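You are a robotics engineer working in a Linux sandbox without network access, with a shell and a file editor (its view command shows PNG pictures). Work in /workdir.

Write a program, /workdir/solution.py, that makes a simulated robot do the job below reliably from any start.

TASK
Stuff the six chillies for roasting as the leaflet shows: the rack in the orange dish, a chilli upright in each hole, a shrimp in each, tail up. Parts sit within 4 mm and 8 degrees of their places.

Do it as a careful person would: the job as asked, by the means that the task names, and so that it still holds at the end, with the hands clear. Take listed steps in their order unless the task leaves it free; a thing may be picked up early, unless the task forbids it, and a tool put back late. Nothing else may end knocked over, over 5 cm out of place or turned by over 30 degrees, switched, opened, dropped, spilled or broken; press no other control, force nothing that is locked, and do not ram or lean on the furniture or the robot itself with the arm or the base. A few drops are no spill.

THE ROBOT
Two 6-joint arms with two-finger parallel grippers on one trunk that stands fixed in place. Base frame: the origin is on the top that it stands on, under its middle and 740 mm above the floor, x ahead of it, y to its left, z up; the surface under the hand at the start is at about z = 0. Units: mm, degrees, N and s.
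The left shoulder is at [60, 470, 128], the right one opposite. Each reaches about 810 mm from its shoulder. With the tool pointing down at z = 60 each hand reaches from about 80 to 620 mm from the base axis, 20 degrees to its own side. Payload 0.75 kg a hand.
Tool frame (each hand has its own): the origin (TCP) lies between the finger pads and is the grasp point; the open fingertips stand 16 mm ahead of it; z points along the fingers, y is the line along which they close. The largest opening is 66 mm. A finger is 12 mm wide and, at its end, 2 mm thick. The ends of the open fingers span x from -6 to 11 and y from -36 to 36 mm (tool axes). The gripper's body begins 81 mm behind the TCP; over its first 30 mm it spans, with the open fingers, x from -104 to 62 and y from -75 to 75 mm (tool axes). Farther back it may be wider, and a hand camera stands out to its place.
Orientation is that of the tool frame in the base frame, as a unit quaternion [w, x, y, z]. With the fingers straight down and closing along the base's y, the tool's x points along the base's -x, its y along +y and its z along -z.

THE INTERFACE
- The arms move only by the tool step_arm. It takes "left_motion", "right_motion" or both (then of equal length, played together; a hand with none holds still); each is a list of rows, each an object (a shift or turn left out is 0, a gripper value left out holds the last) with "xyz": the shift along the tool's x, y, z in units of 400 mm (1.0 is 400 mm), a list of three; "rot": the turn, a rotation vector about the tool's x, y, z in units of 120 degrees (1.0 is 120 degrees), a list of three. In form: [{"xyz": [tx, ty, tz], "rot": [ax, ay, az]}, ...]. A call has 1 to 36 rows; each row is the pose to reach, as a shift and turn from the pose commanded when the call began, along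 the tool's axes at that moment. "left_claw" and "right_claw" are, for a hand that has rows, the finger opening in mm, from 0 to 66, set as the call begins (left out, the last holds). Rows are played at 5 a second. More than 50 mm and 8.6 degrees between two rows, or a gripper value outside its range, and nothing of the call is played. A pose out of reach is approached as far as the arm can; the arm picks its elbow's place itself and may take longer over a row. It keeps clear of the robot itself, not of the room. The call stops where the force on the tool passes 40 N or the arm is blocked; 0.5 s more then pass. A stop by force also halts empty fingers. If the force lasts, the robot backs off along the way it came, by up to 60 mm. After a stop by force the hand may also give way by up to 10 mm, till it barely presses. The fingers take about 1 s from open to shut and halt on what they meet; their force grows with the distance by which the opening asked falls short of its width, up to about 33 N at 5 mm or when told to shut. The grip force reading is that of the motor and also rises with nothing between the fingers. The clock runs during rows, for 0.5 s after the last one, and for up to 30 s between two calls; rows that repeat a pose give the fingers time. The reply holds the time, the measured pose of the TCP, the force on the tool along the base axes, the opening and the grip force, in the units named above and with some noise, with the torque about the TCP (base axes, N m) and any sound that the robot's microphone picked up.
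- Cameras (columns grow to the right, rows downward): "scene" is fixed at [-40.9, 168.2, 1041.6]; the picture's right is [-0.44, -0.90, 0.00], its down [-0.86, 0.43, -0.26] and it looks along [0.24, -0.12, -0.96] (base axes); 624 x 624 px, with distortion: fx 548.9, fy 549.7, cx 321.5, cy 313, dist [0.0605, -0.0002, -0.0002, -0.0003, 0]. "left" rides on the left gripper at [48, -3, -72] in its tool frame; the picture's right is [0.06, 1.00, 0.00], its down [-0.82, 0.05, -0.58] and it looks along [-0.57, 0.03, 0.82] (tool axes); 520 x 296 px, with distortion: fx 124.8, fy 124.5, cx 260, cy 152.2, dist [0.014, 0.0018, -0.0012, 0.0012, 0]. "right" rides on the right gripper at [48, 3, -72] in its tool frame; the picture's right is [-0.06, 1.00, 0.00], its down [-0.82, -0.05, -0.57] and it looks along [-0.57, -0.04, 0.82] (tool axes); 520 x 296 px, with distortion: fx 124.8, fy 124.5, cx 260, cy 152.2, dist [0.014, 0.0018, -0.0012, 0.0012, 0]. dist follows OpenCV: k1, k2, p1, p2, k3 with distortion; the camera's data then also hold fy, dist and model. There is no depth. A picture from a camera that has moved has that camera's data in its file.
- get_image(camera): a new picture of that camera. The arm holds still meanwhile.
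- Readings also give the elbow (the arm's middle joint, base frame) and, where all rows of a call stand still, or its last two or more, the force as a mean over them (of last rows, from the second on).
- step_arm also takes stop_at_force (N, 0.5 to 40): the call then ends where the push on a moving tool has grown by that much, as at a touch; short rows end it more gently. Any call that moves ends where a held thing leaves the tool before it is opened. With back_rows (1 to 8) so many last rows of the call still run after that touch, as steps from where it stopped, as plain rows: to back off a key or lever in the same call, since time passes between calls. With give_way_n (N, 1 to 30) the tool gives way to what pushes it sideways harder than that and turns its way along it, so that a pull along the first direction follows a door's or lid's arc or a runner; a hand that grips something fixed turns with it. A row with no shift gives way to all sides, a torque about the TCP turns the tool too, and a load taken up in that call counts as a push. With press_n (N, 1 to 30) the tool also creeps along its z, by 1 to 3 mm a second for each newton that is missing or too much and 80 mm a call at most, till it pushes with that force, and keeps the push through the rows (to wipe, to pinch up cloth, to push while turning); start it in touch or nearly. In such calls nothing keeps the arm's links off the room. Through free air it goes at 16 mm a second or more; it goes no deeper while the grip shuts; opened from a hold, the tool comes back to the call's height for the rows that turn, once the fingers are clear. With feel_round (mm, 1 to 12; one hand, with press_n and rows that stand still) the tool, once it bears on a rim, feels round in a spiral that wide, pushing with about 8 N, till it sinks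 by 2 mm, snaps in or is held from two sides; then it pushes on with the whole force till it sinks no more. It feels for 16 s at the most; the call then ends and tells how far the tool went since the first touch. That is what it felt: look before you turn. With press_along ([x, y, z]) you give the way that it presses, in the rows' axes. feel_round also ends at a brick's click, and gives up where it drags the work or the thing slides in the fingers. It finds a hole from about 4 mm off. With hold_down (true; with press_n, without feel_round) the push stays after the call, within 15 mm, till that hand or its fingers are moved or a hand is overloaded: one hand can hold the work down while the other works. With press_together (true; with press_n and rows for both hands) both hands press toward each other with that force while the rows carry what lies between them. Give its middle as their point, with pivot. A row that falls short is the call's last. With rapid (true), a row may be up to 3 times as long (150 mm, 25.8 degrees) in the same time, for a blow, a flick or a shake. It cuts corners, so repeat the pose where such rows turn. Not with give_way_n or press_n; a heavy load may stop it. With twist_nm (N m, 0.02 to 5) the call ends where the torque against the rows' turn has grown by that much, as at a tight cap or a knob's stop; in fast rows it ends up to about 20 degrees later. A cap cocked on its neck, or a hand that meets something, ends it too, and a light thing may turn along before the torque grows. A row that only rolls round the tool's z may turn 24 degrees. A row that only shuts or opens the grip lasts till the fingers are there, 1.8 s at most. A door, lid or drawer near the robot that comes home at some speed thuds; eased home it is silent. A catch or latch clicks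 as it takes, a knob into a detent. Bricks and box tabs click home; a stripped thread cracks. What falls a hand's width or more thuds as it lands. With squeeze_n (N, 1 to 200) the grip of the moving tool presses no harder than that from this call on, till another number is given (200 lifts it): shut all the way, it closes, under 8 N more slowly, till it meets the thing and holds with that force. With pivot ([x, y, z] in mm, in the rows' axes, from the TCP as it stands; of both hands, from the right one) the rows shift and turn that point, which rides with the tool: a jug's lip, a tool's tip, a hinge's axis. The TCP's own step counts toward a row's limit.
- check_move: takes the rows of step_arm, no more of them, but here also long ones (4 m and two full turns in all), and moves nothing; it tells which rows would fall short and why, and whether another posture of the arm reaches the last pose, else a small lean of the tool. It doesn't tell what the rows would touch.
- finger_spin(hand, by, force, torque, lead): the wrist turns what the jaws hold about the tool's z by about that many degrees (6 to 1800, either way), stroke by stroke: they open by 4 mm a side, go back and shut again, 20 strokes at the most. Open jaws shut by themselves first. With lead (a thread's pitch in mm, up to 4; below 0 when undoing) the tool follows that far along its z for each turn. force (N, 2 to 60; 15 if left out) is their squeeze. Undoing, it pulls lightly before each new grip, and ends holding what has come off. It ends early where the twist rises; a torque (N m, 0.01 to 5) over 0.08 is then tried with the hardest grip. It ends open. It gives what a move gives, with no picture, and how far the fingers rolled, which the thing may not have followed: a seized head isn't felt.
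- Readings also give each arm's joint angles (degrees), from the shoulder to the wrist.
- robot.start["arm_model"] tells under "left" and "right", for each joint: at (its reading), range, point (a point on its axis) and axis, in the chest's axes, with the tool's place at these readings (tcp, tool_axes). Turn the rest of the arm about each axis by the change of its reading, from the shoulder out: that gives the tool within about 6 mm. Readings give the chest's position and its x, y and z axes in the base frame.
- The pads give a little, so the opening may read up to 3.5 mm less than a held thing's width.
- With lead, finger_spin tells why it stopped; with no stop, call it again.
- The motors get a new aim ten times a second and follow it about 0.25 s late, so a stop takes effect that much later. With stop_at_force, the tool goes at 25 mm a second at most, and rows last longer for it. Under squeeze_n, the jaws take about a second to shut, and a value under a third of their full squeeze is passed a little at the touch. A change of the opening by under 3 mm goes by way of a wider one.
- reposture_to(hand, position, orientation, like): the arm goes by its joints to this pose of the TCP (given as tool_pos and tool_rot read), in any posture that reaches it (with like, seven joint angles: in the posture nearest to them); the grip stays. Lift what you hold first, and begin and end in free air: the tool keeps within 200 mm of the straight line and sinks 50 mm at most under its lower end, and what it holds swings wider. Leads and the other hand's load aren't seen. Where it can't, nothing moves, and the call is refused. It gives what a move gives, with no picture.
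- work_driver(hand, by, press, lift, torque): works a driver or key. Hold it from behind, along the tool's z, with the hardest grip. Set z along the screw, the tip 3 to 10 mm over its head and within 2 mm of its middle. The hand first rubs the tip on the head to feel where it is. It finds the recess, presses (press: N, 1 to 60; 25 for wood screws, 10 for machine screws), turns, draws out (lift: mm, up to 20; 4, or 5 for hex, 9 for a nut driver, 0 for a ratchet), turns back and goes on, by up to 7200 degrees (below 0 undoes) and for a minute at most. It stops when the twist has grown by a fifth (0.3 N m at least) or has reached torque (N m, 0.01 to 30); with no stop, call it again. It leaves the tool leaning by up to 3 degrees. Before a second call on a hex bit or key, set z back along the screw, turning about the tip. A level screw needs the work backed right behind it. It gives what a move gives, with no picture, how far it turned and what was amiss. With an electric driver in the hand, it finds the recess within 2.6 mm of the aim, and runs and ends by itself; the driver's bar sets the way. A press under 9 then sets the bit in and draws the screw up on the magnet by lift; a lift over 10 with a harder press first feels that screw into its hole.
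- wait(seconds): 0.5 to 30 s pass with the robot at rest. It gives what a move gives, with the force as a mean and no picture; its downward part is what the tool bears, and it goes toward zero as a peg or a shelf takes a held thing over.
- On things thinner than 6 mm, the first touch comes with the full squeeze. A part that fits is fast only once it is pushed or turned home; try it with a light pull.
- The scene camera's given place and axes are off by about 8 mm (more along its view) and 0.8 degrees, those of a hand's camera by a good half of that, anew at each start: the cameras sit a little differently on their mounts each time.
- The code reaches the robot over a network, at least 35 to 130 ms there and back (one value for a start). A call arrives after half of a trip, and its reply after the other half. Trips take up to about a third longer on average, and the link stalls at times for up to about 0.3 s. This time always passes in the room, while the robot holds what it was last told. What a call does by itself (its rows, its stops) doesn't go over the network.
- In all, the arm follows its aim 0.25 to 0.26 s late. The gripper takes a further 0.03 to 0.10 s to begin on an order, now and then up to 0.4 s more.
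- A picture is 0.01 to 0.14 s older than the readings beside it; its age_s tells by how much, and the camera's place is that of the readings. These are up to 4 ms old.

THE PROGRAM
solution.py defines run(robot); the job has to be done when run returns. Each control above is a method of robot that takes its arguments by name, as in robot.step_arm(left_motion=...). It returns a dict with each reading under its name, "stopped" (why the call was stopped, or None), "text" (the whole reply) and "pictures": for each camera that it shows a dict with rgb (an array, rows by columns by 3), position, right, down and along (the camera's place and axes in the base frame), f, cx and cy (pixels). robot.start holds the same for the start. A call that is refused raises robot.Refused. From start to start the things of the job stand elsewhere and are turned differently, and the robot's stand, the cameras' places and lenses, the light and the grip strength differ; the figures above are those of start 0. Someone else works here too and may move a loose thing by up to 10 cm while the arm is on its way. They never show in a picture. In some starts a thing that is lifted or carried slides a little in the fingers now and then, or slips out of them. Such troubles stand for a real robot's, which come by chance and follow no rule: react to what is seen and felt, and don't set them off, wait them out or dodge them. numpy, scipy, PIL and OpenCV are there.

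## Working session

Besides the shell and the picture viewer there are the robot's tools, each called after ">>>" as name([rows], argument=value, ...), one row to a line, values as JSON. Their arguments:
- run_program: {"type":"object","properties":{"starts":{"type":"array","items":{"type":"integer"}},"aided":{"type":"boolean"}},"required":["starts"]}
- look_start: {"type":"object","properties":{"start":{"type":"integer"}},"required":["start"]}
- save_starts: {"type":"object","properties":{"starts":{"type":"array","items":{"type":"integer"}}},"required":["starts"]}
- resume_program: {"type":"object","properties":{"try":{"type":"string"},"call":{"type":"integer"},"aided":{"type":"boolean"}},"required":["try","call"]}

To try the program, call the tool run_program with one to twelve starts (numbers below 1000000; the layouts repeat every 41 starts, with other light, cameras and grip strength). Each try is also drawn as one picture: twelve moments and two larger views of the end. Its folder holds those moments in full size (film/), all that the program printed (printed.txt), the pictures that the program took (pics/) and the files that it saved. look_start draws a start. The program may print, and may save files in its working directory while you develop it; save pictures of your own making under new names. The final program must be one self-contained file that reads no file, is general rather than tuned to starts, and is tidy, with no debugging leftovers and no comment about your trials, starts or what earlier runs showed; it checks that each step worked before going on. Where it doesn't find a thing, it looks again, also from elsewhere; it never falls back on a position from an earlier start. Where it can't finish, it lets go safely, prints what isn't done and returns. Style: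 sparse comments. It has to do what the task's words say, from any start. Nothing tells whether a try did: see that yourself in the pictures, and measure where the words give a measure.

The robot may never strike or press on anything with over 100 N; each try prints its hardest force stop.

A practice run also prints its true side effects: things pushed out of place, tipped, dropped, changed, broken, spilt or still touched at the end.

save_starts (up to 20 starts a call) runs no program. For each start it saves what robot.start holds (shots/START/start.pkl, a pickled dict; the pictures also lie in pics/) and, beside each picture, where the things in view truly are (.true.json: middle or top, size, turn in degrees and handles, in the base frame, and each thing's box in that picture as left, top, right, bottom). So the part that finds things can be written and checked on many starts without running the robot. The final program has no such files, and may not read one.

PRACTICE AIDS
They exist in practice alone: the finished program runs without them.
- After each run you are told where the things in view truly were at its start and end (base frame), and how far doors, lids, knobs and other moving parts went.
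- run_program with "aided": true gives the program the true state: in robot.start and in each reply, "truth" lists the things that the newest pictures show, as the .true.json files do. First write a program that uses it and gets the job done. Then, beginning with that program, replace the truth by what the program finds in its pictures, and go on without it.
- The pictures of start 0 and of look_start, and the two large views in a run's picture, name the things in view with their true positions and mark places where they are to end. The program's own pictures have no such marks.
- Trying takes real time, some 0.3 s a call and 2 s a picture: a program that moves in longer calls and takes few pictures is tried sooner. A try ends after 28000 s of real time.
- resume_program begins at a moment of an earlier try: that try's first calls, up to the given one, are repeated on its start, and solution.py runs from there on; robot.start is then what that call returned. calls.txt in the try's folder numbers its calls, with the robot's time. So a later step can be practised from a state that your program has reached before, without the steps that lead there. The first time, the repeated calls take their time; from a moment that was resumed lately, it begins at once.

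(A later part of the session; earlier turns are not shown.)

```bash
cd /workdir; cat src/job.py
```

```text
# --------------------------------------------------------------------- job

HOVER = 48.0
# A shrimp comes to rest leaning toward its tail, so its chilli is set leaning a little the other way.
SAG, LEAN = 7.0, 2.5
Plan = namedtuple("Plan", "score arm part grip")


def about(point, turn):
    return pose(None, point) @ pose(rot(turn)) @ pose(None, -np.asarray(point, float))


def raised(T, mm):
    return shifted(T, mm * UP)


class Job(Bench):
    def __init__(self, robot):
        super().__init__(robot)
        self.done = set()

    def best(self, plans, what):
        plan = max(plans, key=lambda plan: plan.score, default=None)
        if plan is None or plan.score == -np.inf:
            raise Setback("no way to " + what)
        return plan

    def holder(self):
        return next((arm for arm in self.arms if arm.held is not None), None)

    def holding(self):
        return next((arm.held for arm in self.arms if arm.held is not None), None)

    def close_on(self, arm, part, grip, hold, refresh):
        """Come down on a part, looking on the way, and grip it. `grip` is the tool's pose in its frame."""
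        self.make_way(arm)
        self.open_wide(arm)
        self.travel(arm, arm.solve(raised(part.T @ grip, HOVER), 1.0))
        refresh(self.look(arm))
        arm.grip(hold.opening, rows=2)
        self.reach(arm, raised(part.T @ grip, 20), within=2.0, point=pad(hold.depth))
        miss = self.reach(arm, part.T @ grip, 7, 1.2, pad(hold.depth))
        if np.linalg.norm(miss) > 4:
            raise Setback(f"the fingers didn't get round the {part.kind.name}")
        if not part.kind.width[0] < arm.grip(0, hold.squeeze, rows=7) < part.kind.width[1]:
            arm.grip(hold.opening)
            raise Setback(f"the fingers missed the {part.kind.name}")
        off_centre = apply(inv(arm.T) @ part.T, hold.frame[:3, 3])[1]
        part.put(shifted(part.T, -off_centre * arm.T[:3, 1]), lambda: arm.T)
        arm.held, arm.load, part.hole, part.hold = part, part.kind.mass, None, hold

    def measure_held(self, view):
        """See how the part sits in the fingers; False where the picture doesn't tell."""
        arm, part = view.arm, view.arm.held
        tool = arm.tool(view.q)
        pivot = tool @ pose(None, pad(part.hold.depth))
        tries = [self.measure(part.kind, tool @ part.local, pivot, spread, [view], [part])
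                 for spread in ([2, 4, 2, 1.5, 0.7, 1.5], [5, 14, 5, 5, 1, 5])]
        found = tries[tries[1].quality > tries[0].quality + 0.06]
        if found.quality > part.kind.bar - 0.15:
            part.local = inv(tool) @ found.T
            return True
        return False

    def let_go(self, arm, carrier):
        part = arm.held
        part.put(part.T, self.carrier(carrier))
        arm.held, arm.load = None, 0.0
        arm.grip(part.hold.release)
        return part

    def withdraw(self, arm, back=35.0):
        for mm, up in ((back, 30), (back, 10), (0, 45), (back / 2, 10), (0, 20)):
            T = backed(arm.T, mm)
            first, second = arm.line(T), arm.line(raised(T, up), start=T)
            if first and second:
                return self.check(arm, arm.follow(first + second))

    # The rack

    def rack_ends(self, rack, dish):
        return min((dish @ pose(rot([0, 0, turn])) for turn in (0, 180)), key=lambda T: gap(rack, T)[1])

    def plan_rack(self):
        rack, dish = self.world.spot("rack"), raised(self.world.spot("dish"), FLOOR)
        goal, room = self.rack_ends(rack, dish), self.room(None, ["rack", "dish", *self.arms])
        plans = []
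        for arm in self.arms:
            for (_, lean), grip in top_grips(RACK, range(-30, 31, 5)).items():
                stops = [rack, raised(rack, HOVER), raised(blend(rack, goal, 0.5), HOVER), raised(goal, HOVER), goal]
                plans.append(Plan(ease(arm, room, [T @ grip for T in stops], 48, 100) - abs(lean) / 2, arm, None, grip))
        return self.best(plans, "carry the rack")

    def lift_rack(self):
        _, arm, _, grip = self.plan_rack()
        rack = Part(RACK, self.carrier("rack"), self.world.spot("rack"))

        def refresh(view):
            if "rack" not in view.shown:
                self.doubted.add("rack")
                raise Setback("the rack isn't where it was")

        self.close_on(arm, rack, grip, RACK.top, refresh)
        self.parts.append(rack)
        self.world.known.discard("rack")
        self.reach(arm, raised(arm.T, HOVER), free=False)
        return arm

    def lower_rack(self, arm):
        rack = arm.held

        def tool(height):
            return raised(self.rack_ends(rack.T, self.world.spot("dish")), FLOOR + height) @ inv(rack.local)

        view = self.look(arm)
        self.measure_held(view)
        if "dish" not in view.shown:
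            self.doubted.add("dish")
        self.confirm(arm, "dish")
        self.reach(arm, pose(arm.T[:3, :3], (arm.T[:3, 3] + tool(HOVER)[:3, 3]) / 2), 30, free=False)
        self.reach(arm, tool(36), 25, 2.0, free=False)
        if not self.measure_held(self.look(arm)):
            raise Setback("the rack isn't seen in the fingers")
        self.reach(arm, tool(30), 8, 1.2, free=False)
        miss = self.reach(arm, tool(10), 6, free=False)
        if miss[2] < 6:
            self.check(arm, arm.settle(tool(10), 1.2))
            miss = self.reach(arm, tool(-1), 4, free=False)
        if miss[2] > 5:
            self.doubted.add("dish")
            self.reach(arm, raised(arm.T, HOVER), free=False)
            raise Setback("the rack doesn't go into the dish")
        arm.load = 0.0
        self.reach(arm, arm.T, free=False)
        self.parts.remove(self.let_go(arm, "dish"))
        outward = np.sign(rack.T[0, 1])
        self.world.put_into("rack", "dish", flat_pose(*rack.T[:2, 3], bearing(outward * rack.T[:3, 0]), FLOOR))
        self.world.loosen("rack", 2.5, 1.5)
        self.withdraw(arm, 30)

    def rack_is_seated(self, arm):
        world = self.world
        views = [self.glance(arm, world.spot("dish")[:3, 3], 220, head, head + 180, 25) for head in (140, -140)]
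        views = [view for view in views if view is not None and {"rack", "dish"} <= view.shown]
        if not views:
            self.locate("dish", "rack")
            return None
        rack = world.spot("rack")
        found = self.measure(RACK, rack, raised(rack, DECK), [3, 3, 1, 1, 1, 5], views, ["rack"]).T
        mm, deg = gap(found, self.rack_ends(rack, raised(world.spot("dish"), FLOOR)))
        return mm < 2.8 and deg < 3

    def seat_rack(self):
        for _ in range(4):
            arm = self.holder()
            if arm is None:
                self.confirm(self.nearer_arm(self.world.spot("rack")[:3, 3]), "rack", "dish")
                arm = self.lift_rack()
            self.lower_rack(arm)
            if self.rack_is_seated(arm):
                return
        raise Setback("the rack doesn't sit in the middle of the dish")

    # Chillies and shrimps

    def berth(self, food, hole, spin=0.0):
        """Where a part is to be let down to."""
        T = self.world.spot("rack") @ food.seat(hole)
        if food is CHILLI:
            T = T @ about([0, 0, DECK], [0, -LEAN, 0])
        else:
            T = pose(T[:3, :3], apply(self.standing(CHILLI, hole).T, [0, 0, food.level]))
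        return T @ pose(rot([0, 0, spin]))

    def best_spin(self, arm, room, food, hole, grip, hold):
        """The turn about the upright that suits the hand best, with its score; a shrimp's right turn is much preferred."""
        options = []
        for spin in range(0, 360, 10) if hold is food.side else [0]:
            T = self.berth(food, hole, spin)
            P = raised(T, hold.drop) @ grip
            score = ease(arm, room, [P, raised(T, HOVER) @ grip, backed(P, 35)], hold.release)
            if food is SHRIMP and spin and score > -np.inf:
                tail = placed(T @ pose(rot([0, SAG, 0])), food.balls[-4:])
                score += -25 if room.gaps(tail).min() > 3 else -np.inf
            options.append((score, spin))
        return max(options)

    def best_stop(self, arm, room, food, hole, grip):
        """Where to stand a part first: a shrimp may be moved on from another chilli of the row. Gives score, spin and hole."""
        others = [k for k in range(6) if food is SHRIMP and k != hole and k // 3 == hole // 3 and self.standing(food, k) is None]
        best = (*self.best_spin(arm, room, food, hole, grip, food.side), hole)
        for other in others if best[0] < -38 else []:
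            score, spin = self.best_spin(arm, room, food, other, grip, food.side)
            best = max(best, (min(score, -30) - 8, spin, other))
        return best

    def fetches(self, food, T, around, hole, ends):
        """The ways to take a part that lies at T to a hole, as score, arm and grip; `ends` remembers how each would end."""
        for arm in self.arms:
            for key, grip in side_grips(food, T, food.leans).items():
                case = (arm, key, T[2, 1] > 0)
                if ends.get(case, 0) == -np.inf:
                    continue
                score = ease(arm, around, [T @ grip, raised(T, HOVER) @ grip], food.side.opening)
                if score > -np.inf:
                    if case not in ends:
                        ends[case] = self.best_stop(arm, self.room(None, [self.holding(), *self.arms]), food, hole, grip)[0]
                    yield score + ends[case] - abs(key[1] - 33) / 4 - 4 * (arm in self.parked), arm, grip

    def plan_fetch(self, food, hole):
        """The best part to fetch; failing that, one to lift with a steeper hand and lay down better."""
        plans, ends = [], {}
        for part in self.lying(food):
            around = self.room(None, [part, *self.arms])
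            plans += [Plan(score, arm, part, grip) for score, arm, grip in self.fetches(food, part.T, around, hole, ends)]
            for arm in self.arms:
                for (_, lean), grip in side_grips(food, part.T, (0, 10, 20, 30)).items():
                    score = ease(arm, around, [part.T @ grip, raised(part.T, HOVER) @ grip], food.side.opening)
                    plans.append(Plan(score - 70 - lean / 3 - np.linalg.norm(part.centre - arm.chain.shoulder) / 50, arm, part, grip))
        return self.best(plans, f"pick up a {food.name}")

    def plan_rest(self, arm, hole):
        """A free spot on the board from which the held part can be fetched."""
        part, board = arm.held, self.world.spot(arm.held.kind.board)
        food, room, grip = part.kind, self.room(None, [part, *self.arms]), inv(part.local)
        options, ends = [], {}
        for x, y, yaw, rest in product(range(-80, 81, 40), range(-80, 81, 40), range(0, 360, 30), range(len(food.rests))):
            T = food.lying(*apply(board, [x, y, 0])[:2], yaw, rest, BOARD)
            if (T @ grip)[2, 2] < -0.6 and room.gaps(placed(raised(T, 12), food.balls)).min() > 8:
                options.append((ease(arm, room, [raised(T, 2) @ grip, raised(T, HOVER) @ grip], food.side.opening), len(options), T))
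        plans = []
        for score, _, T in sorted(options, reverse=True)[:150]:
            if score > -np.inf:
                onward = max((score for score, *_ in self.fetches(food, T, room, hole, ends)), default=-np.inf)
                plans.append(Plan(score + max(onward, -200) - gap(T, part.T)[1] / 30, arm, part, T))
        return self.best(plans, f"lay the {food.name} down").grip

    def plan_regrip(self, part, hole):
        food, room, plans = part.kind, self.room(None, [part, *self.arms]), []
        for arm in self.arms:
            for (_, lean), grip in top_grips(food, range(-30, 31, 10)).items():
                scores = [ease(arm, room, [T @ grip, raised(T, HOVER) @ grip], food.top.opening) for T in (part.T, self.berth(food, hole))]
                plans.append(Plan(sum(scores) - abs(lean) / 3 - 4 * (arm in self.parked), arm, part, grip))
        return self.best(plans, f"grip the {food.name} from above")

    def fetch(self, food, hole):
        self.search(food)
        _, arm, part, grip = self.plan_fetch(food, hole)
        known = self.count(food)

        def refresh(view):
            self.review(view, food, part)
            if part not in self.parts or self.count(food) < known:
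                raise Setback(f"a {food.name} isn't where it was")

        self.close_on(arm, part, grip, food.side, refresh)
        self.reach(arm, raised(arm.T, HOVER), 16)
        self.measure_held(self.look(arm))
        return arm

    def lay_down(self, arm, hole):
        part, T = arm.held, self.plan_rest(arm, hole)
        self.travel(arm, arm.solve(raised(T, HOVER) @ inv(part.local), 1.0))
        self.measure_held(self.look(arm))
        self.reach(arm, raised(T, 20) @ inv(part.local), within=2.0)
        self.reach(arm, raised(T, 2) @ inv(part.local), 6, 1.5)
        self.let_go(arm, part.kind.board).put(T)
        self.withdraw(arm, 20)

    def deliver(self, arm, hole):
        """Stand the held part in the rack, or lay it down where this grip won't do. Gives the hole that it went into."""
        part = arm.held
        self.confirm(arm, "rack")
        room, grip = self.room(None, [part, *self.arms]), inv(part.local)
        if part.hold is part.kind.top:
            score, spin, stop = 0, 0, hole
        else:
            score, spin, stop = self.best_stop(arm, room, part.kind, hole, grip)
        if score == -np.inf:
            return self.lay_down(arm, hole)
        self.stand(arm, stop, spin)
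        return stop

    def stand(self, arm, hole, spin):
        """Let the held part down into its place."""
        part = arm.held
        food, hold, end = part.kind, part.hold, part.local[:3, 3]

        def tool(height):
            return raised(self.berth(food, hole, spin), height) @ inv(part.local)

        self.travel(arm, arm.solve(tool(HOVER + 6), 1.0))
        for _ in range(3):
            view = self.look(arm)
            if not self.measure_held(view):
                raise Setback(f"the {food.name} isn't seen in the fingers")
            if "rack" in self.doubted:
                raise Setback("the rack isn't where it was")
            mm, deg = gap(arm.T, tool(HOVER + 6))
            self.reach(arm, tool(HOVER), within=1.5, point=end)
            if mm < 9 and deg < 5:
                break
        self.reach(arm, tool(hold.drop + 14), 8, 1.2, end)
        self.reach(arm, tool(hold.drop), 5, 1.2, end)
        self.let_go(arm, "rack")
        part.hole = hole
        rest = self.berth(food, hole, spin)
        part.put(rest @ pose(rot([0, SAG, 0])) if food is SHRIMP else self.berth(food, hole))
        self.withdraw(arm)

    def measure_standing(self, part, views, wide=1.0):
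        T = part.T
        if part.kind is CHILLI:
            pivot, spread = T @ pose(None, [0, 0, DECK]), [3, 3, 0.01, 0.6, 0.6, 1.2]
        else:
            pivot, spread = T, [3.5, 3.5, 6, 1, 1, 2]
        return self.measure(part.kind, T, pivot, wide * np.array(spread), views, [part])

    def inspect(self, arm, hole):
        """Measure what stands in a hole, from two sides."""
        target = apply(self.world.spot("rack"), HOLES[hole] + [0, 0, 30])
        away, views = bearing(target - arm.chain.shoulder), []
        for turn in (-50, 50):
            view = self.glance(arm, target, 140, away + turn + 180, away + turn, 35)
            if view is not None and "rack" in view.shown:
                views.append(view)
        if not views:
            raise Setback("the rack isn't seen")
        for part in filter(None, (self.standing(food, hole) for food in (CHILLI, SHRIMP))):
            tries = [self.measure_standing(part, views, wide) for wide in (1, 2.5)]
            found = tries[tries[1].quality > tries[0].quality + 0.06]
            if found.quality < part.kind.bar - 0.2:
                self.parts.remove(part)
                raise Setback(f"the {part.kind.name} doesn't stand in its place")
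            part.put(found.T)

    def fault(self, part):
        """How far a standing part is off, as a share of what is allowed."""
        local = inv(part.kind.seat(part.hole)) @ part.local
        deg = angle(local[:3, 2], UP) if part.kind is CHILLI else gap(local, pose())[1]
        return max(deg / 8, np.linalg.norm(part.kind.centre(local) - part.kind.middle) / 4)

    def regrip(self, part, hole):
        _, arm, _, grip = self.plan_regrip(part, hole)

        def refresh(view):
            if "rack" not in view.shown:
                self.doubted.add("rack")
                raise Setback("the rack isn't where it was")

        self.close_on(arm, part, grip, part.kind.top, refresh)
        return arm

    def straighten(self, part):
        hole = part.hole
        arm, rest = self.regrip(part, hole), self.berth(CHILLI, hole)
        self.reach(arm, raised(rest, CHILLI.top.drop) @ inv(part.local), 3, 1.0, part.local[:3, 3])
        self.let_go(arm, "rack").put(rest)
        part.hole = hole
        self.withdraw(arm)
        return arm

    def lift_out(self, part, hole):
        arm = self.regrip(part, hole)
        self.reach(arm, raised(arm.T, HOVER))
        self.measure_held(self.look(arm))
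        return arm

    def fill(self, food, hole):
        for _ in range(6):
            arm, stop = self.holder(), hole
            waiting = [part for part in self.parts if part.kind is food and part.hole is not None and (food, part.hole) not in self.done]
            if arm is None and not waiting:
                arm = self.fetch(food, hole)
            elif arm is None and food is CHILLI:
                arm = self.straighten(waiting[0])
            elif arm is None:
                arm = self.lift_out(waiting[0], hole)
            if arm.held is not None:
                stop = self.deliver(arm, hole)
            if stop is not None:
                self.inspect(arm, stop)
            if stop == hole and self.fault(self.standing(food, hole)) < (0.7 if food is CHILLI else 1.3):
                break
        self.done.add((food, hole))

    def recover(self):
        for arm in self.arms:
            if arm not in self.parked and arm.T[2, 3] < 130:
                self.withdraw(arm, 0 if arm.held else 35)

    def persist(self, step, *details, tries=5):
        for _ in range(tries):
            try:
                step(*details)
                return True
            except Setback as why:
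                print(f"Setback: {why}.")
                self.recover()
        return False

    def order(self, food):
        """The far row first; in each row, first the hole farthest from where the parts lie."""
        holes, board = apply(self.world.spot("rack"), HOLES), self.world.spot(food.board)[:3, 3]
        return sorted(range(6), key=lambda hole: (hole // 3, -np.linalg.norm(holes[hole] - board)))

    def work(self):
        if not self.persist(self.survey, tries=2):
            return
        for food in (CHILLI, SHRIMP):
            self.persist(self.search, food)
        if not self.persist(self.seat_rack):
            return
        for food in (CHILLI, SHRIMP):
            for hole in self.order(food):
                if not self.persist(self.fill, food, hole):
                    return
        for arm in self.arms:
            self.park(arm)


def run(robot):
    Job(robot).work()
```

```bash
cd /workdir; cat src/vision.py src/shapes.py
```

```text
# ---------------------------------------------------------------- pictures

def sample(image, px):
    flat = np.asarray(px, np.float32).reshape(-1, 2)
    grid = np.zeros((len(flat) // 512 + 1, 512, 2), np.float32)
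    grid.reshape(-1, 2)[:len(flat)] = flat
    out = cv2.remap(image, grid, None, cv2.INTER_LINEAR, borderMode=cv2.BORDER_REPLICATE)
    return out.reshape((-1,) + image.shape[2:])[:len(flat)].reshape(np.shape(px)[:-1] + image.shape[2:])


def ramp(value, low, high):
    return np.clip((value - low) / (high - low), 0, 1)


def disc(size):
    return cv2.getStructuringElement(cv2.MORPH_ELLIPSE, (size, size))


def structure(image):
    scale = 8 * (60 + image.mean(axis=2, keepdims=True))
    gx, gy = cv2.Sobel(image, -1, 1, 0) / scale, cv2.Sobel(image, -1, 0, 1) / scale
    return np.dstack([(gx * gx).sum(2), 2 * (gx * gy).sum(2), (gy * gy).sum(2)])


def find_edges(image, px, normal, reach):
    """Offset along each normal of the clearest edge nearby, and its contrast. In a grey image, only rises count."""
    s = np.arange(-reach - 1.5, reach + 1.51, 0.5)
    side = normal[:, ::-1] * [1, -1]
    line = px[:, None] + s[None, :, None] * normal[:, None]
    profile = sum(sample(image, line + k * side[:, None]) for k in (-1, 0, 1)) / 3
    step = profile[:, 4:] - profile[:, :-4]
    if image.ndim == 2:
        g = np.maximum(step, 0)
    else:
        g = np.linalg.norm(step, axis=2) / (60 + profile.mean(axis=(1, 2)))[:, None]
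    s = s[3:-3]
    before, here, after = g[:, :-2], g[:, 1:-1], g[:, 2:]
    score = np.sqrt(here) * ((here >= before) & (here > after)) * np.exp(-0.5 * (s / reach) ** 2)
    rows, k = np.arange(len(px)), score.argmax(axis=1)
    a, b, c = before[rows, k], here[rows, k], after[rows, k]
    offset = s[k] + 0.25 * np.clip((c - a) / np.maximum(2 * b - a - c, 1e-6), -1, 1)
    return offset, b * (score[rows, k] > 0)


def best_of_draws(score, cov, rounds=6, draws=300):
    """Cross-entropy search for the highest score, round zero."""
    rng = np.random.default_rng(0)
    values, vectors = np.linalg.eigh(cov)
    root = vectors * np.sqrt(np.maximum(values, 0))
    mean, spread = np.zeros(len(cov)), np.eye(len(cov))
    for k in range(rounds):
        Z = mean + rng.standard_normal((draws * (1 if k else 3), len(cov))) @ np.linalg.cholesky(spread).T
        Z[0] = mean
        elite = Z[np.argsort(0.15 * (Z * Z).sum(1) - score(Z @ root.T))[:draws // 12]]
        mean, spread = elite.mean(0), 1.2 * np.cov(elite.T) + 0.002 * np.eye(len(cov))
    return root @ elite[0]


def untwisted(pts, twists):
    """Camera-frame points as they are seen after each of these camera motions."""
    return (pts[None] - twists[:, None, 3:]) @ Rotation.from_rotvec(twists[:, :3], degrees=True).as_matrix()


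class View:
    """A picture from a hand's camera, whose pose is C."""

    def __init__(self, arm, pic):
        self.arm, self.opening = arm, arm.opening
        self.rgb = np.asarray(pic["rgb"], np.float32)
        self.soft = cv2.GaussianBlur(self.rgb, (0, 0), 0.6)
        self.size = np.array(self.rgb.shape[1::-1])
        self.focal = np.array([pic["f"], pic.get("fy", pic["f"])], float)
        self.centre = np.array([pic["cx"], pic["cy"]], float)
        self.dist = np.asarray(pic.get("dist", np.zeros(5)), float)
        axes = Rotation.from_matrix(np.array([pic["right"], pic["down"], pic["along"]], float).T).as_matrix()
        self.q = arm.chain.nearest(pose(axes, pic["position"]) @ inv(MOUNTS[arm.side]), arm.q)
        self.C = arm.camera(self.q, arm.error)[0]
        self.mask_fingers()

    def project(self, pts):
        z = np.maximum(pts[..., 2], 0.3 * np.hypot(pts[..., 0], pts[..., 1]) + 1e-6)
        x, y = pts[..., 0] / z, pts[..., 1] / z
        k1, k2, p1, p2, k3 = self.dist
        r2 = x * x + y * y
        k = 1 + r2 * (k1 + r2 * (k2 + r2 * k3))
        u = x * k + 2 * p1 * x * y + p2 * (r2 + 2 * x * x)
        v = y * k + p1 * (r2 + 2 * y * y) + 2 * p2 * x * y
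        return np.stack([u, v], -1) * self.focal + self.centre

    def pixels(self, pts):
        return self.project(apply(inv(self.C), pts))

    def clear(self, px, margin=3):
        inside = np.all((px >= margin) & (px <= self.size - 1 - margin), axis=-1)
        return inside & (sample(self.fingers, px) < 0.5)

    def mask_fingers(self):
        mask, to_camera = np.zeros(self.rgb.shape[:2], np.float32), inv(self.arm.mount)
        for s in (1, -1):
            corners = np.array([[-22.8, 6.1, -44], [-0.7, 0, 16], [9.5, 0, 16], [19.5, 22, -34]])
            back, b, a, d = self.project(apply(to_camera, (corners + [0, self.opening / 2, 0]) * [1, s, 1]))
            outline = [b, a, d, d + [s * 400, 0], [d[0] + s * 400, 400], b + 3 * (back - b)]
            cv2.fillPoly(mask, [np.round(outline).astype(np.int32)], 1)
        mask[255:] = 1
        self.fingers = cv2.dilate(mask, np.ones((5, 5)))

    def trace(self, edges, to_camera):
        """Edge points in the camera's frame, their pixels, and the edges' normals in the picture."""
        pts = apply(to_camera, edges[:, 0])
        px = self.project(pts)
        along = unit(self.project(pts + 0.5 * edges[:, 1] @ to_camera[:3, :3].T) - px + 1e-9)
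        return pts, px, along[:, ::-1] * [1, -1]

    def slopes(self, pts, normal):
        """Pixels along each normal per unit of the camera's motion."""
        n = normal * self.focal / pts[:, 2:]
        a = np.c_[n, -(n * pts[:, :2]).sum(1) / pts[:, 2]]
        return np.c_[np.radians(np.cross(a, pts)), -a]

    @cached_property
    def gradients(self):
        return structure(cv2.GaussianBlur(self.rgb, (0, 0), 1.2)) * (1 - self.fingers[..., None])

    def edge_strength(self, px, normal):
        terms = np.stack([normal[..., 0] ** 2, normal[..., 0] * normal[..., 1], normal[..., 1] ** 2], -1)
        strength = np.sqrt(np.maximum((sample(self.gradients, px) * terms).sum(-1), 0))
        return np.minimum(strength / 0.07, 1) * np.all((px >= 0) & (px < self.size), axis=-1)

    @cached_property
    def colours(self):
        """Redness, yellowness and brightness, as logarithms, against those of the wooden top."""
        r, g, b = np.log(self.soft + 8).transpose(2, 0, 1)
        tones = np.dstack([r - g, g - b, g])
        some = tones[::3, ::3][self.fingers[::3, ::3] == 0]
        wood = some[(np.abs(some[:, 0] - 0.35) < 0.2) & (some[:, 1] > 0.42) & (some[:, 1] < 1.0) & (some[:, 2] > 4)]
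        return tones - (np.median(wood, axis=0) if len(wood) > 100 else np.float32([0.34, 0.55, 4.9]))

    @cached_property
    def glow(self):
        return 0.04 * np.sqrt(self.soft[..., 0] + self.soft[..., 1])

    @cached_property
    def redness(self):
        return 0.3 * np.tanh((self.colours[..., 0] - 0.6 * self.colours[..., 1]) / 0.4)

    @cached_property
    def likeness(self):
        red, yellow, light = self.colours.transpose(2, 0, 1)
        pale = ramp(-yellow, 0.14, 0.3) * ramp(-red, 0.07, 0.15) * ramp(light, -0.9, -0.6)
        skin = ramp(yellow, 0.15, 0.4) * ramp(-np.abs(red + 0.1), -0.42, -0.32) * (1 - self.fingers)
        blotches = np.maximum(cv2.morphologyEx(light, cv2.MORPH_BLACKHAT, disc(15)), 2 * cv2.morphologyEx(light, cv2.MORPH_TOPHAT, disc(7)))
        skin = np.maximum(skin, ramp(blotches, 0.5, 0.8) * cv2.dilate(skin, disc(15)))
        return {"orange": ramp(red, 0.2, 0.45), "pale": pale, "white": pale * ramp(light, 0.1, 0.3),
                "green": ramp(-red, 0.25, 0.4) * ramp(yellow, 0.0, 0.3),
                "yellow": cv2.morphologyEx(skin, cv2.MORPH_CLOSE, disc(5)),
                "red": ramp(red, 0.08, 0.22),
                "flesh": ramp(-np.abs(red + 0.11), -0.15, -0.08) * ramp(-np.abs(yellow + 0.24), -0.19, -0.12),
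                "brown": ramp(-yellow, 0.03, 0.13) * ramp(-light, 0.02, 0.16) * ramp(-np.abs(red - 0.05), -0.22, -0.12)}

    def scan(self, stencils, edges, z, cell, turns, low, high, apart):
        """Slide and turn colour stencils and an outline over a level plane. Gives (score, x, y, yaw), best first."""
        xs, ys = np.arange(low[0], high[0], cell), np.arange(low[1], high[1], cell)
        pts = apply(inv(self.C), np.dstack([*np.meshgrid(xs, ys), np.full((len(ys), len(xs)), z)]))
        px, distance = self.project(pts), np.linalg.norm(pts, axis=2)
        seen = self.clear(px, 1) & (pts[..., 2] > 0.35 * distance) & (self.C[2, 3] - z > 0.45 * distance)
        if seen.sum() < 50:
            return []
        rows, columns = ndimage.find_objects(seen.astype(int))[0]
        xs, ys, px, seen = xs[columns], ys[rows], px[rows, columns], seen[rows, columns]
        xx, xy, yy = structure(sample(self.soft, px)).transpose(2, 0, 1)
        size = np.hypot(xx - yy, xy) + 1e-9
        weight = np.minimum(np.sqrt(size) / 0.06, 1) / size * seen
        lines = [cv2.GaussianBlur(part * weight, (0, 0), 0.8) for part in (xx - yy, xy)]
        colours = [sample(self.likeness[colour], px) * seen for colour in stencils]
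        n = len(next(iter(stencils.values())))
        scores = []
        for yaw in turns:
            turn = cv2.getRotationMatrix2D((n // 2, n // 2), -yaw, 1)
            kernels = [cv2.warpAffine(stencil, turn, (n, n)) for stencil in stencils.values()] + [*np.zeros((2, n, n), np.float32)]
            turned = edges @ rot([0, 0, yaw]).T
            j, i = (np.round(turned[:, 0, :2] / cell).astype(int) + n // 2).T
            c, s = turned[:, 1, :2].T
            np.add.at(kernels[-2], (i, j), (s * s - c * c) / len(edges))
            np.add.at(kernels[-1], (i, j), -2 * s * c / len(edges))
            parts = [cv2.filter2D(m, -1, k, borderType=cv2.BORDER_CONSTANT) for m, k in zip(colours + lines, kernels)]
            scores.append(np.sqrt(np.maximum(sum(parts[:-2]), 0) * np.maximum(sum(parts[-2:]), 0)))
        best, yaws = np.max(scores, axis=0), np.asarray(turns)[np.argmax(scores, axis=0)]
        peaks = np.argwhere((best == ndimage.maximum_filter(best, int(apart / cell))) & (best > 0.1))
        return sorted(((float(best[i, j]), xs[j], ys[i], float(yaws[i, j])) for i, j in peaks), reverse=True)


def stencil_grid(radius, cell):
    v = np.arange(-int(radius / cell), int(radius / cell) + 1) * cell
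    return np.meshgrid(v, v)


def balanced(inside, outside, weight=1.0):
    return (weight * (inside / inside.sum() - outside / outside.sum())).astype(np.float32)


def segment(a, b, spacing=6.0):
    a, b = np.asarray(a, float), np.asarray(b, float)
    n = max(2, int(np.linalg.norm(b - a) / spacing))
    pts = a + (b - a) * ((np.arange(n) + 0.5) / n)[:, None]
    return np.stack([pts, np.tile(unit(b - a), (n, 1))], 1)


def circle(centre, radius, n=18):
    a = 2 * np.pi * (np.arange(n) + 0.5) / n
    c, s = np.cos(a), np.sin(a)
    return np.stack([np.asarray(centre, float) + radius * np.c_[c, s, 0 * a], np.c_[-s, c, 0 * a]], 1)


def rectangle(half_x, half_y, z, corner, skip=0.0, spacing=6.0):
    """Anticlockwise, without the corners and without the middles of the short sides."""
    x, y = half_x - corner, half_y - corner
    half = np.vstack([segment([half_x, -y, z], [half_x, -skip, z], spacing), segment([half_x, skip, z], [half_x, y, z], spacing),
                      segment([x, half_y, z], [-x, half_y, z], spacing)])
    return np.vstack([half, half * [-1, -1, 1]])


def finger_edges(opening):
    tip, heel, back, outer = np.array([[9.5, 0, 16], [-0.7, 0, 16], [-22.8, 6.1, -44], [17.4, 17.8, -24]]) + [0, opening / 2, 0]
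    one = np.vstack([segment(tip, heel, 1.7)[1:-1], segment(heel, back, 2.7)[1:-1], segment(outer, tip, 2.3)[1:-1]])
    return np.vstack([one, one * [[1, -1, 1], [-1, 1, -1]]])


# ------------------------------------------------------------------ shapes

LENGTH, MOUTH, BORE = 72.0, 16.0, 13.7


class Shape:
    """Rings strung along a line in the x-z plane; `radii` lie in that plane and `widths` across it."""

    def __init__(self, x, z, radii, widths, bore=None):
        self.centres, self.radii, self.bore = np.c_[x, 0 * x, z], radii, bore
        self.stretch = np.c_[np.ones(len(x)), widths / radii, np.ones(len(x))]
        step = np.gradient(self.centres, axis=0)
        self.along, self.slope = unit(step), np.gradient(np.maximum(radii, widths)) / np.linalg.norm(step, axis=1)
        self.balls = np.c_[self.centres, np.maximum(radii, widths)][1:-1:3]
        if bore:
            self.balls = np.vstack([self.balls[:-1], np.c_[self.ring(-1, 8, radii[-1] - 3)[:, 0] - [0, 0, 4], np.full(8, 4.5)]])

    def flanks(self, eye):
        """Where lines of sight graze the body: points and outward normals."""
        d = (eye - self.centres) / self.stretch
        ahead = (d * self.along).sum(1)
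        across = d - ahead[:, None] * self.along + 1e-9
        c = (self.radii + self.slope * ahead) / np.linalg.norm(across, axis=1)
        u, s = unit(across), np.sqrt(np.maximum(1 - c * c, 0))
        out = []
        for side in (1, -1):
            radial = c[:, None] * u + side * s[:, None] * np.cross(self.along, u)
            normal = unit((radial - self.slope[:, None] * self.along) / self.stretch)
            out.append(np.stack([self.centres + self.radii[:, None] * radial * self.stretch, normal], 1)[s > 0.3])
        return np.vstack(out)

    def ring(self, k, n, radius=None):
        a = 2 * np.pi * (np.arange(n) + 0.5) / n
        radial = np.cos(a)[:, None] * np.cross([0, 1, 0], self.along[k]) + np.sin(a)[:, None] * [0, 1, 0]
        return np.stack([self.centres[k] + (radius or self.radii[k]) * radial * self.stretch[k], unit(radial / self.stretch[k])], 1)

    def end(self, k, n, eye):
        """The part of an end's rim that lies on the outline."""
        ring, out = self.ring(k, n), self.along[k] * (1 if k else -1)
        sight = unit(eye - ring[:, 0])
        side, facing = ((ring[:, 1] - self.slope[k] * self.along[k]) * sight).sum(1), sight @ out
        normal = unit(np.abs(facing)[:, None] * ring[:, 1] + np.abs(side)[:, None] * out + 1e-9)
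        return np.stack([ring[:, 0], normal], 1)[side * facing < 0]

    def outline(self, eye):
        """Edges as points and directions, and which of them lie inside a bright rim."""
        open_end = self.bore and unit(eye - self.centres[-1])[2] > 0.25
        surface = np.vstack([self.flanks(eye), self.end(0, 8, eye), self.end(-1, 28 if self.bore else 6, eye)])
        edges = np.stack([surface[:, 0], unit(np.cross(eye - surface[:, 0], surface[:, 1]))], 1)
        if not self.bore:
            edges = edges[~shaded(eye, edges[:, 0], np.c_[self.centres, self.radii - 1.5], both_ways=True)]
        elif open_end:
            edges = np.vstack([edges[edges[:, 0, 2] < LENGTH - 1], circle(self.centres[-1], self.bore, 30) * [[1], [-1]]])
        return edges, (edges[:, 0, 2] > LENGTH - 1) & bool(open_end)


def chilli_shape(radii=(1.1, 3.1, 6.4, 9.3, 12.2, 14.9, 16.9, MOUTH), bore=BORE, start=1.0):
    z = np.linspace(start, LENGTH, 22)
    radii = np.interp(z, (0, 3.5, 10, 20, 30, 45, 60, LENGTH), radii)
    return Shape(0 * z, z, radii, radii, bore)


def shrimp_shape(radii=(6, 7.9, 8.6, 8.6, 8.2, 7, 5.7, 3.9, 3.2, 2), widths=(4.2, 5.3, 6), line=(36.0, 24.3, 90.0, 93.1, 0.9)):
    straight, bend, sweep, length, start = line
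    s = np.linspace(start, length, 33)
    a = np.clip((s - straight) / bend, 0, np.radians(sweep))
    rest = s - straight - a * bend
    x, z = bend * (1 - np.cos(a)) + rest * np.sin(a), straight + bend * np.sin(a) + rest * np.cos(a)
    knots, s = (0, 5, 14, 25, 37, 50, 62, 73, 82, 94), np.linspace(0, 94, 33)
    return Shape(x, z, np.interp(s, knots, radii), np.interp(s, knots, [*radii[:7], *widths]))


Fit = namedtuple("Fit", "T count quality")


def fit(outline, guess, pivot, spread, sights, colour=None, search=True):
    """Lay an outline on pictures, turning and shifting it about the frame `pivot` within `spread`.

    `sights` pairs each view with a test for hidden points; `colour` is one that fills the outline."""
    spread, local, z = np.asarray(spread, float), inv(pivot) @ guess, np.zeros(6)

    def traces(z):
        T = pivot @ twist(z * spread) @ local
        for view, hidden in sights:
            edges, rim = outline(apply(inv(T), view.C[:3, 3]))
            pts, px, normal = view.trace(edges, inv(view.C) @ T)
            ok = view.clear(px, 2) & (pts[:, 2] > 0.4 * np.linalg.norm(pts, axis=1)) & ~hidden(view.C[:3, 3], apply(T, edges[:, 0]))
            if ok.any():
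                yield view, edges[ok], rim[ok], pts[ok], px[ok], normal[ok]

    def filling(view, rim, pts, px, normal):
        if colour is None:
            return 0.0
        inward = normal * view.focal[0] / pts[:, 2:]
        contrast = sum(np.sign(mm) * sample(view.likeness[colour], px + mm * inward) for mm in (-5, -2, 2, 5))
        return 0.5 * contrast[..., ~rim].sum(-1) * len(rim) / max(np.sum(~rim), 20)

    def score(Z):
        turns = Rotation.from_rotvec(Z[:, :3] * spread[:3], degrees=True).as_matrix().transpose(0, 2, 1)
        total = np.zeros(len(Z))
        for view, edges, rim, pts, _, normal in seen:
            px = view.pixels(apply(pivot, apply(local, edges[:, 0]) @ turns + (Z[:, 3:] * spread[3:])[:, None]))
            total += view.edge_strength(px, normal).sum(1) + filling(view, rim, pts, px, normal)
        return total / 2

    if search:
        seen = list(traces(z))
        z = best_of_draws(score, 1.3 * np.eye(6), rounds=5, draws=200)
    for reach in (3, 3, 2, 2, 1.5):
        H, g, count, merit = np.eye(6), -z, 0, 0.0
        centre = apply(pivot, z[3:] * spread[3:])
        for view, _, rim, pts, px, normal in traces(z):
            offset, contrast = np.where(rim, find_edges(view.glow, px, normal, reach), find_edges(view.soft, px, normal, reach))
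            moves = np.c_[turn_columns(view.C, pivot[:3, :3].T, centre), shift_columns(view.C) @ pivot[:3, :3]]
            J = -view.slopes(pts, normal) @ moves * spread
            weight = (contrast > 0.07) / (1 + (4 * offset / reach) ** 2)
            H, g, count = H + J.T @ (J * weight[:, None]), g + J.T @ (weight * offset), count + len(px)
            met = np.sum((contrast > 0.07) & (np.abs(offset) < 0.9))
            merit += met if colour is None else 0.5 * met + 0.7 * filling(view, rim, pts, px, normal)
        z = z + np.linalg.solve(H, g)
    return Fit(pivot @ twist(z * spread) @ local, count, merit / max(count, 1))
```

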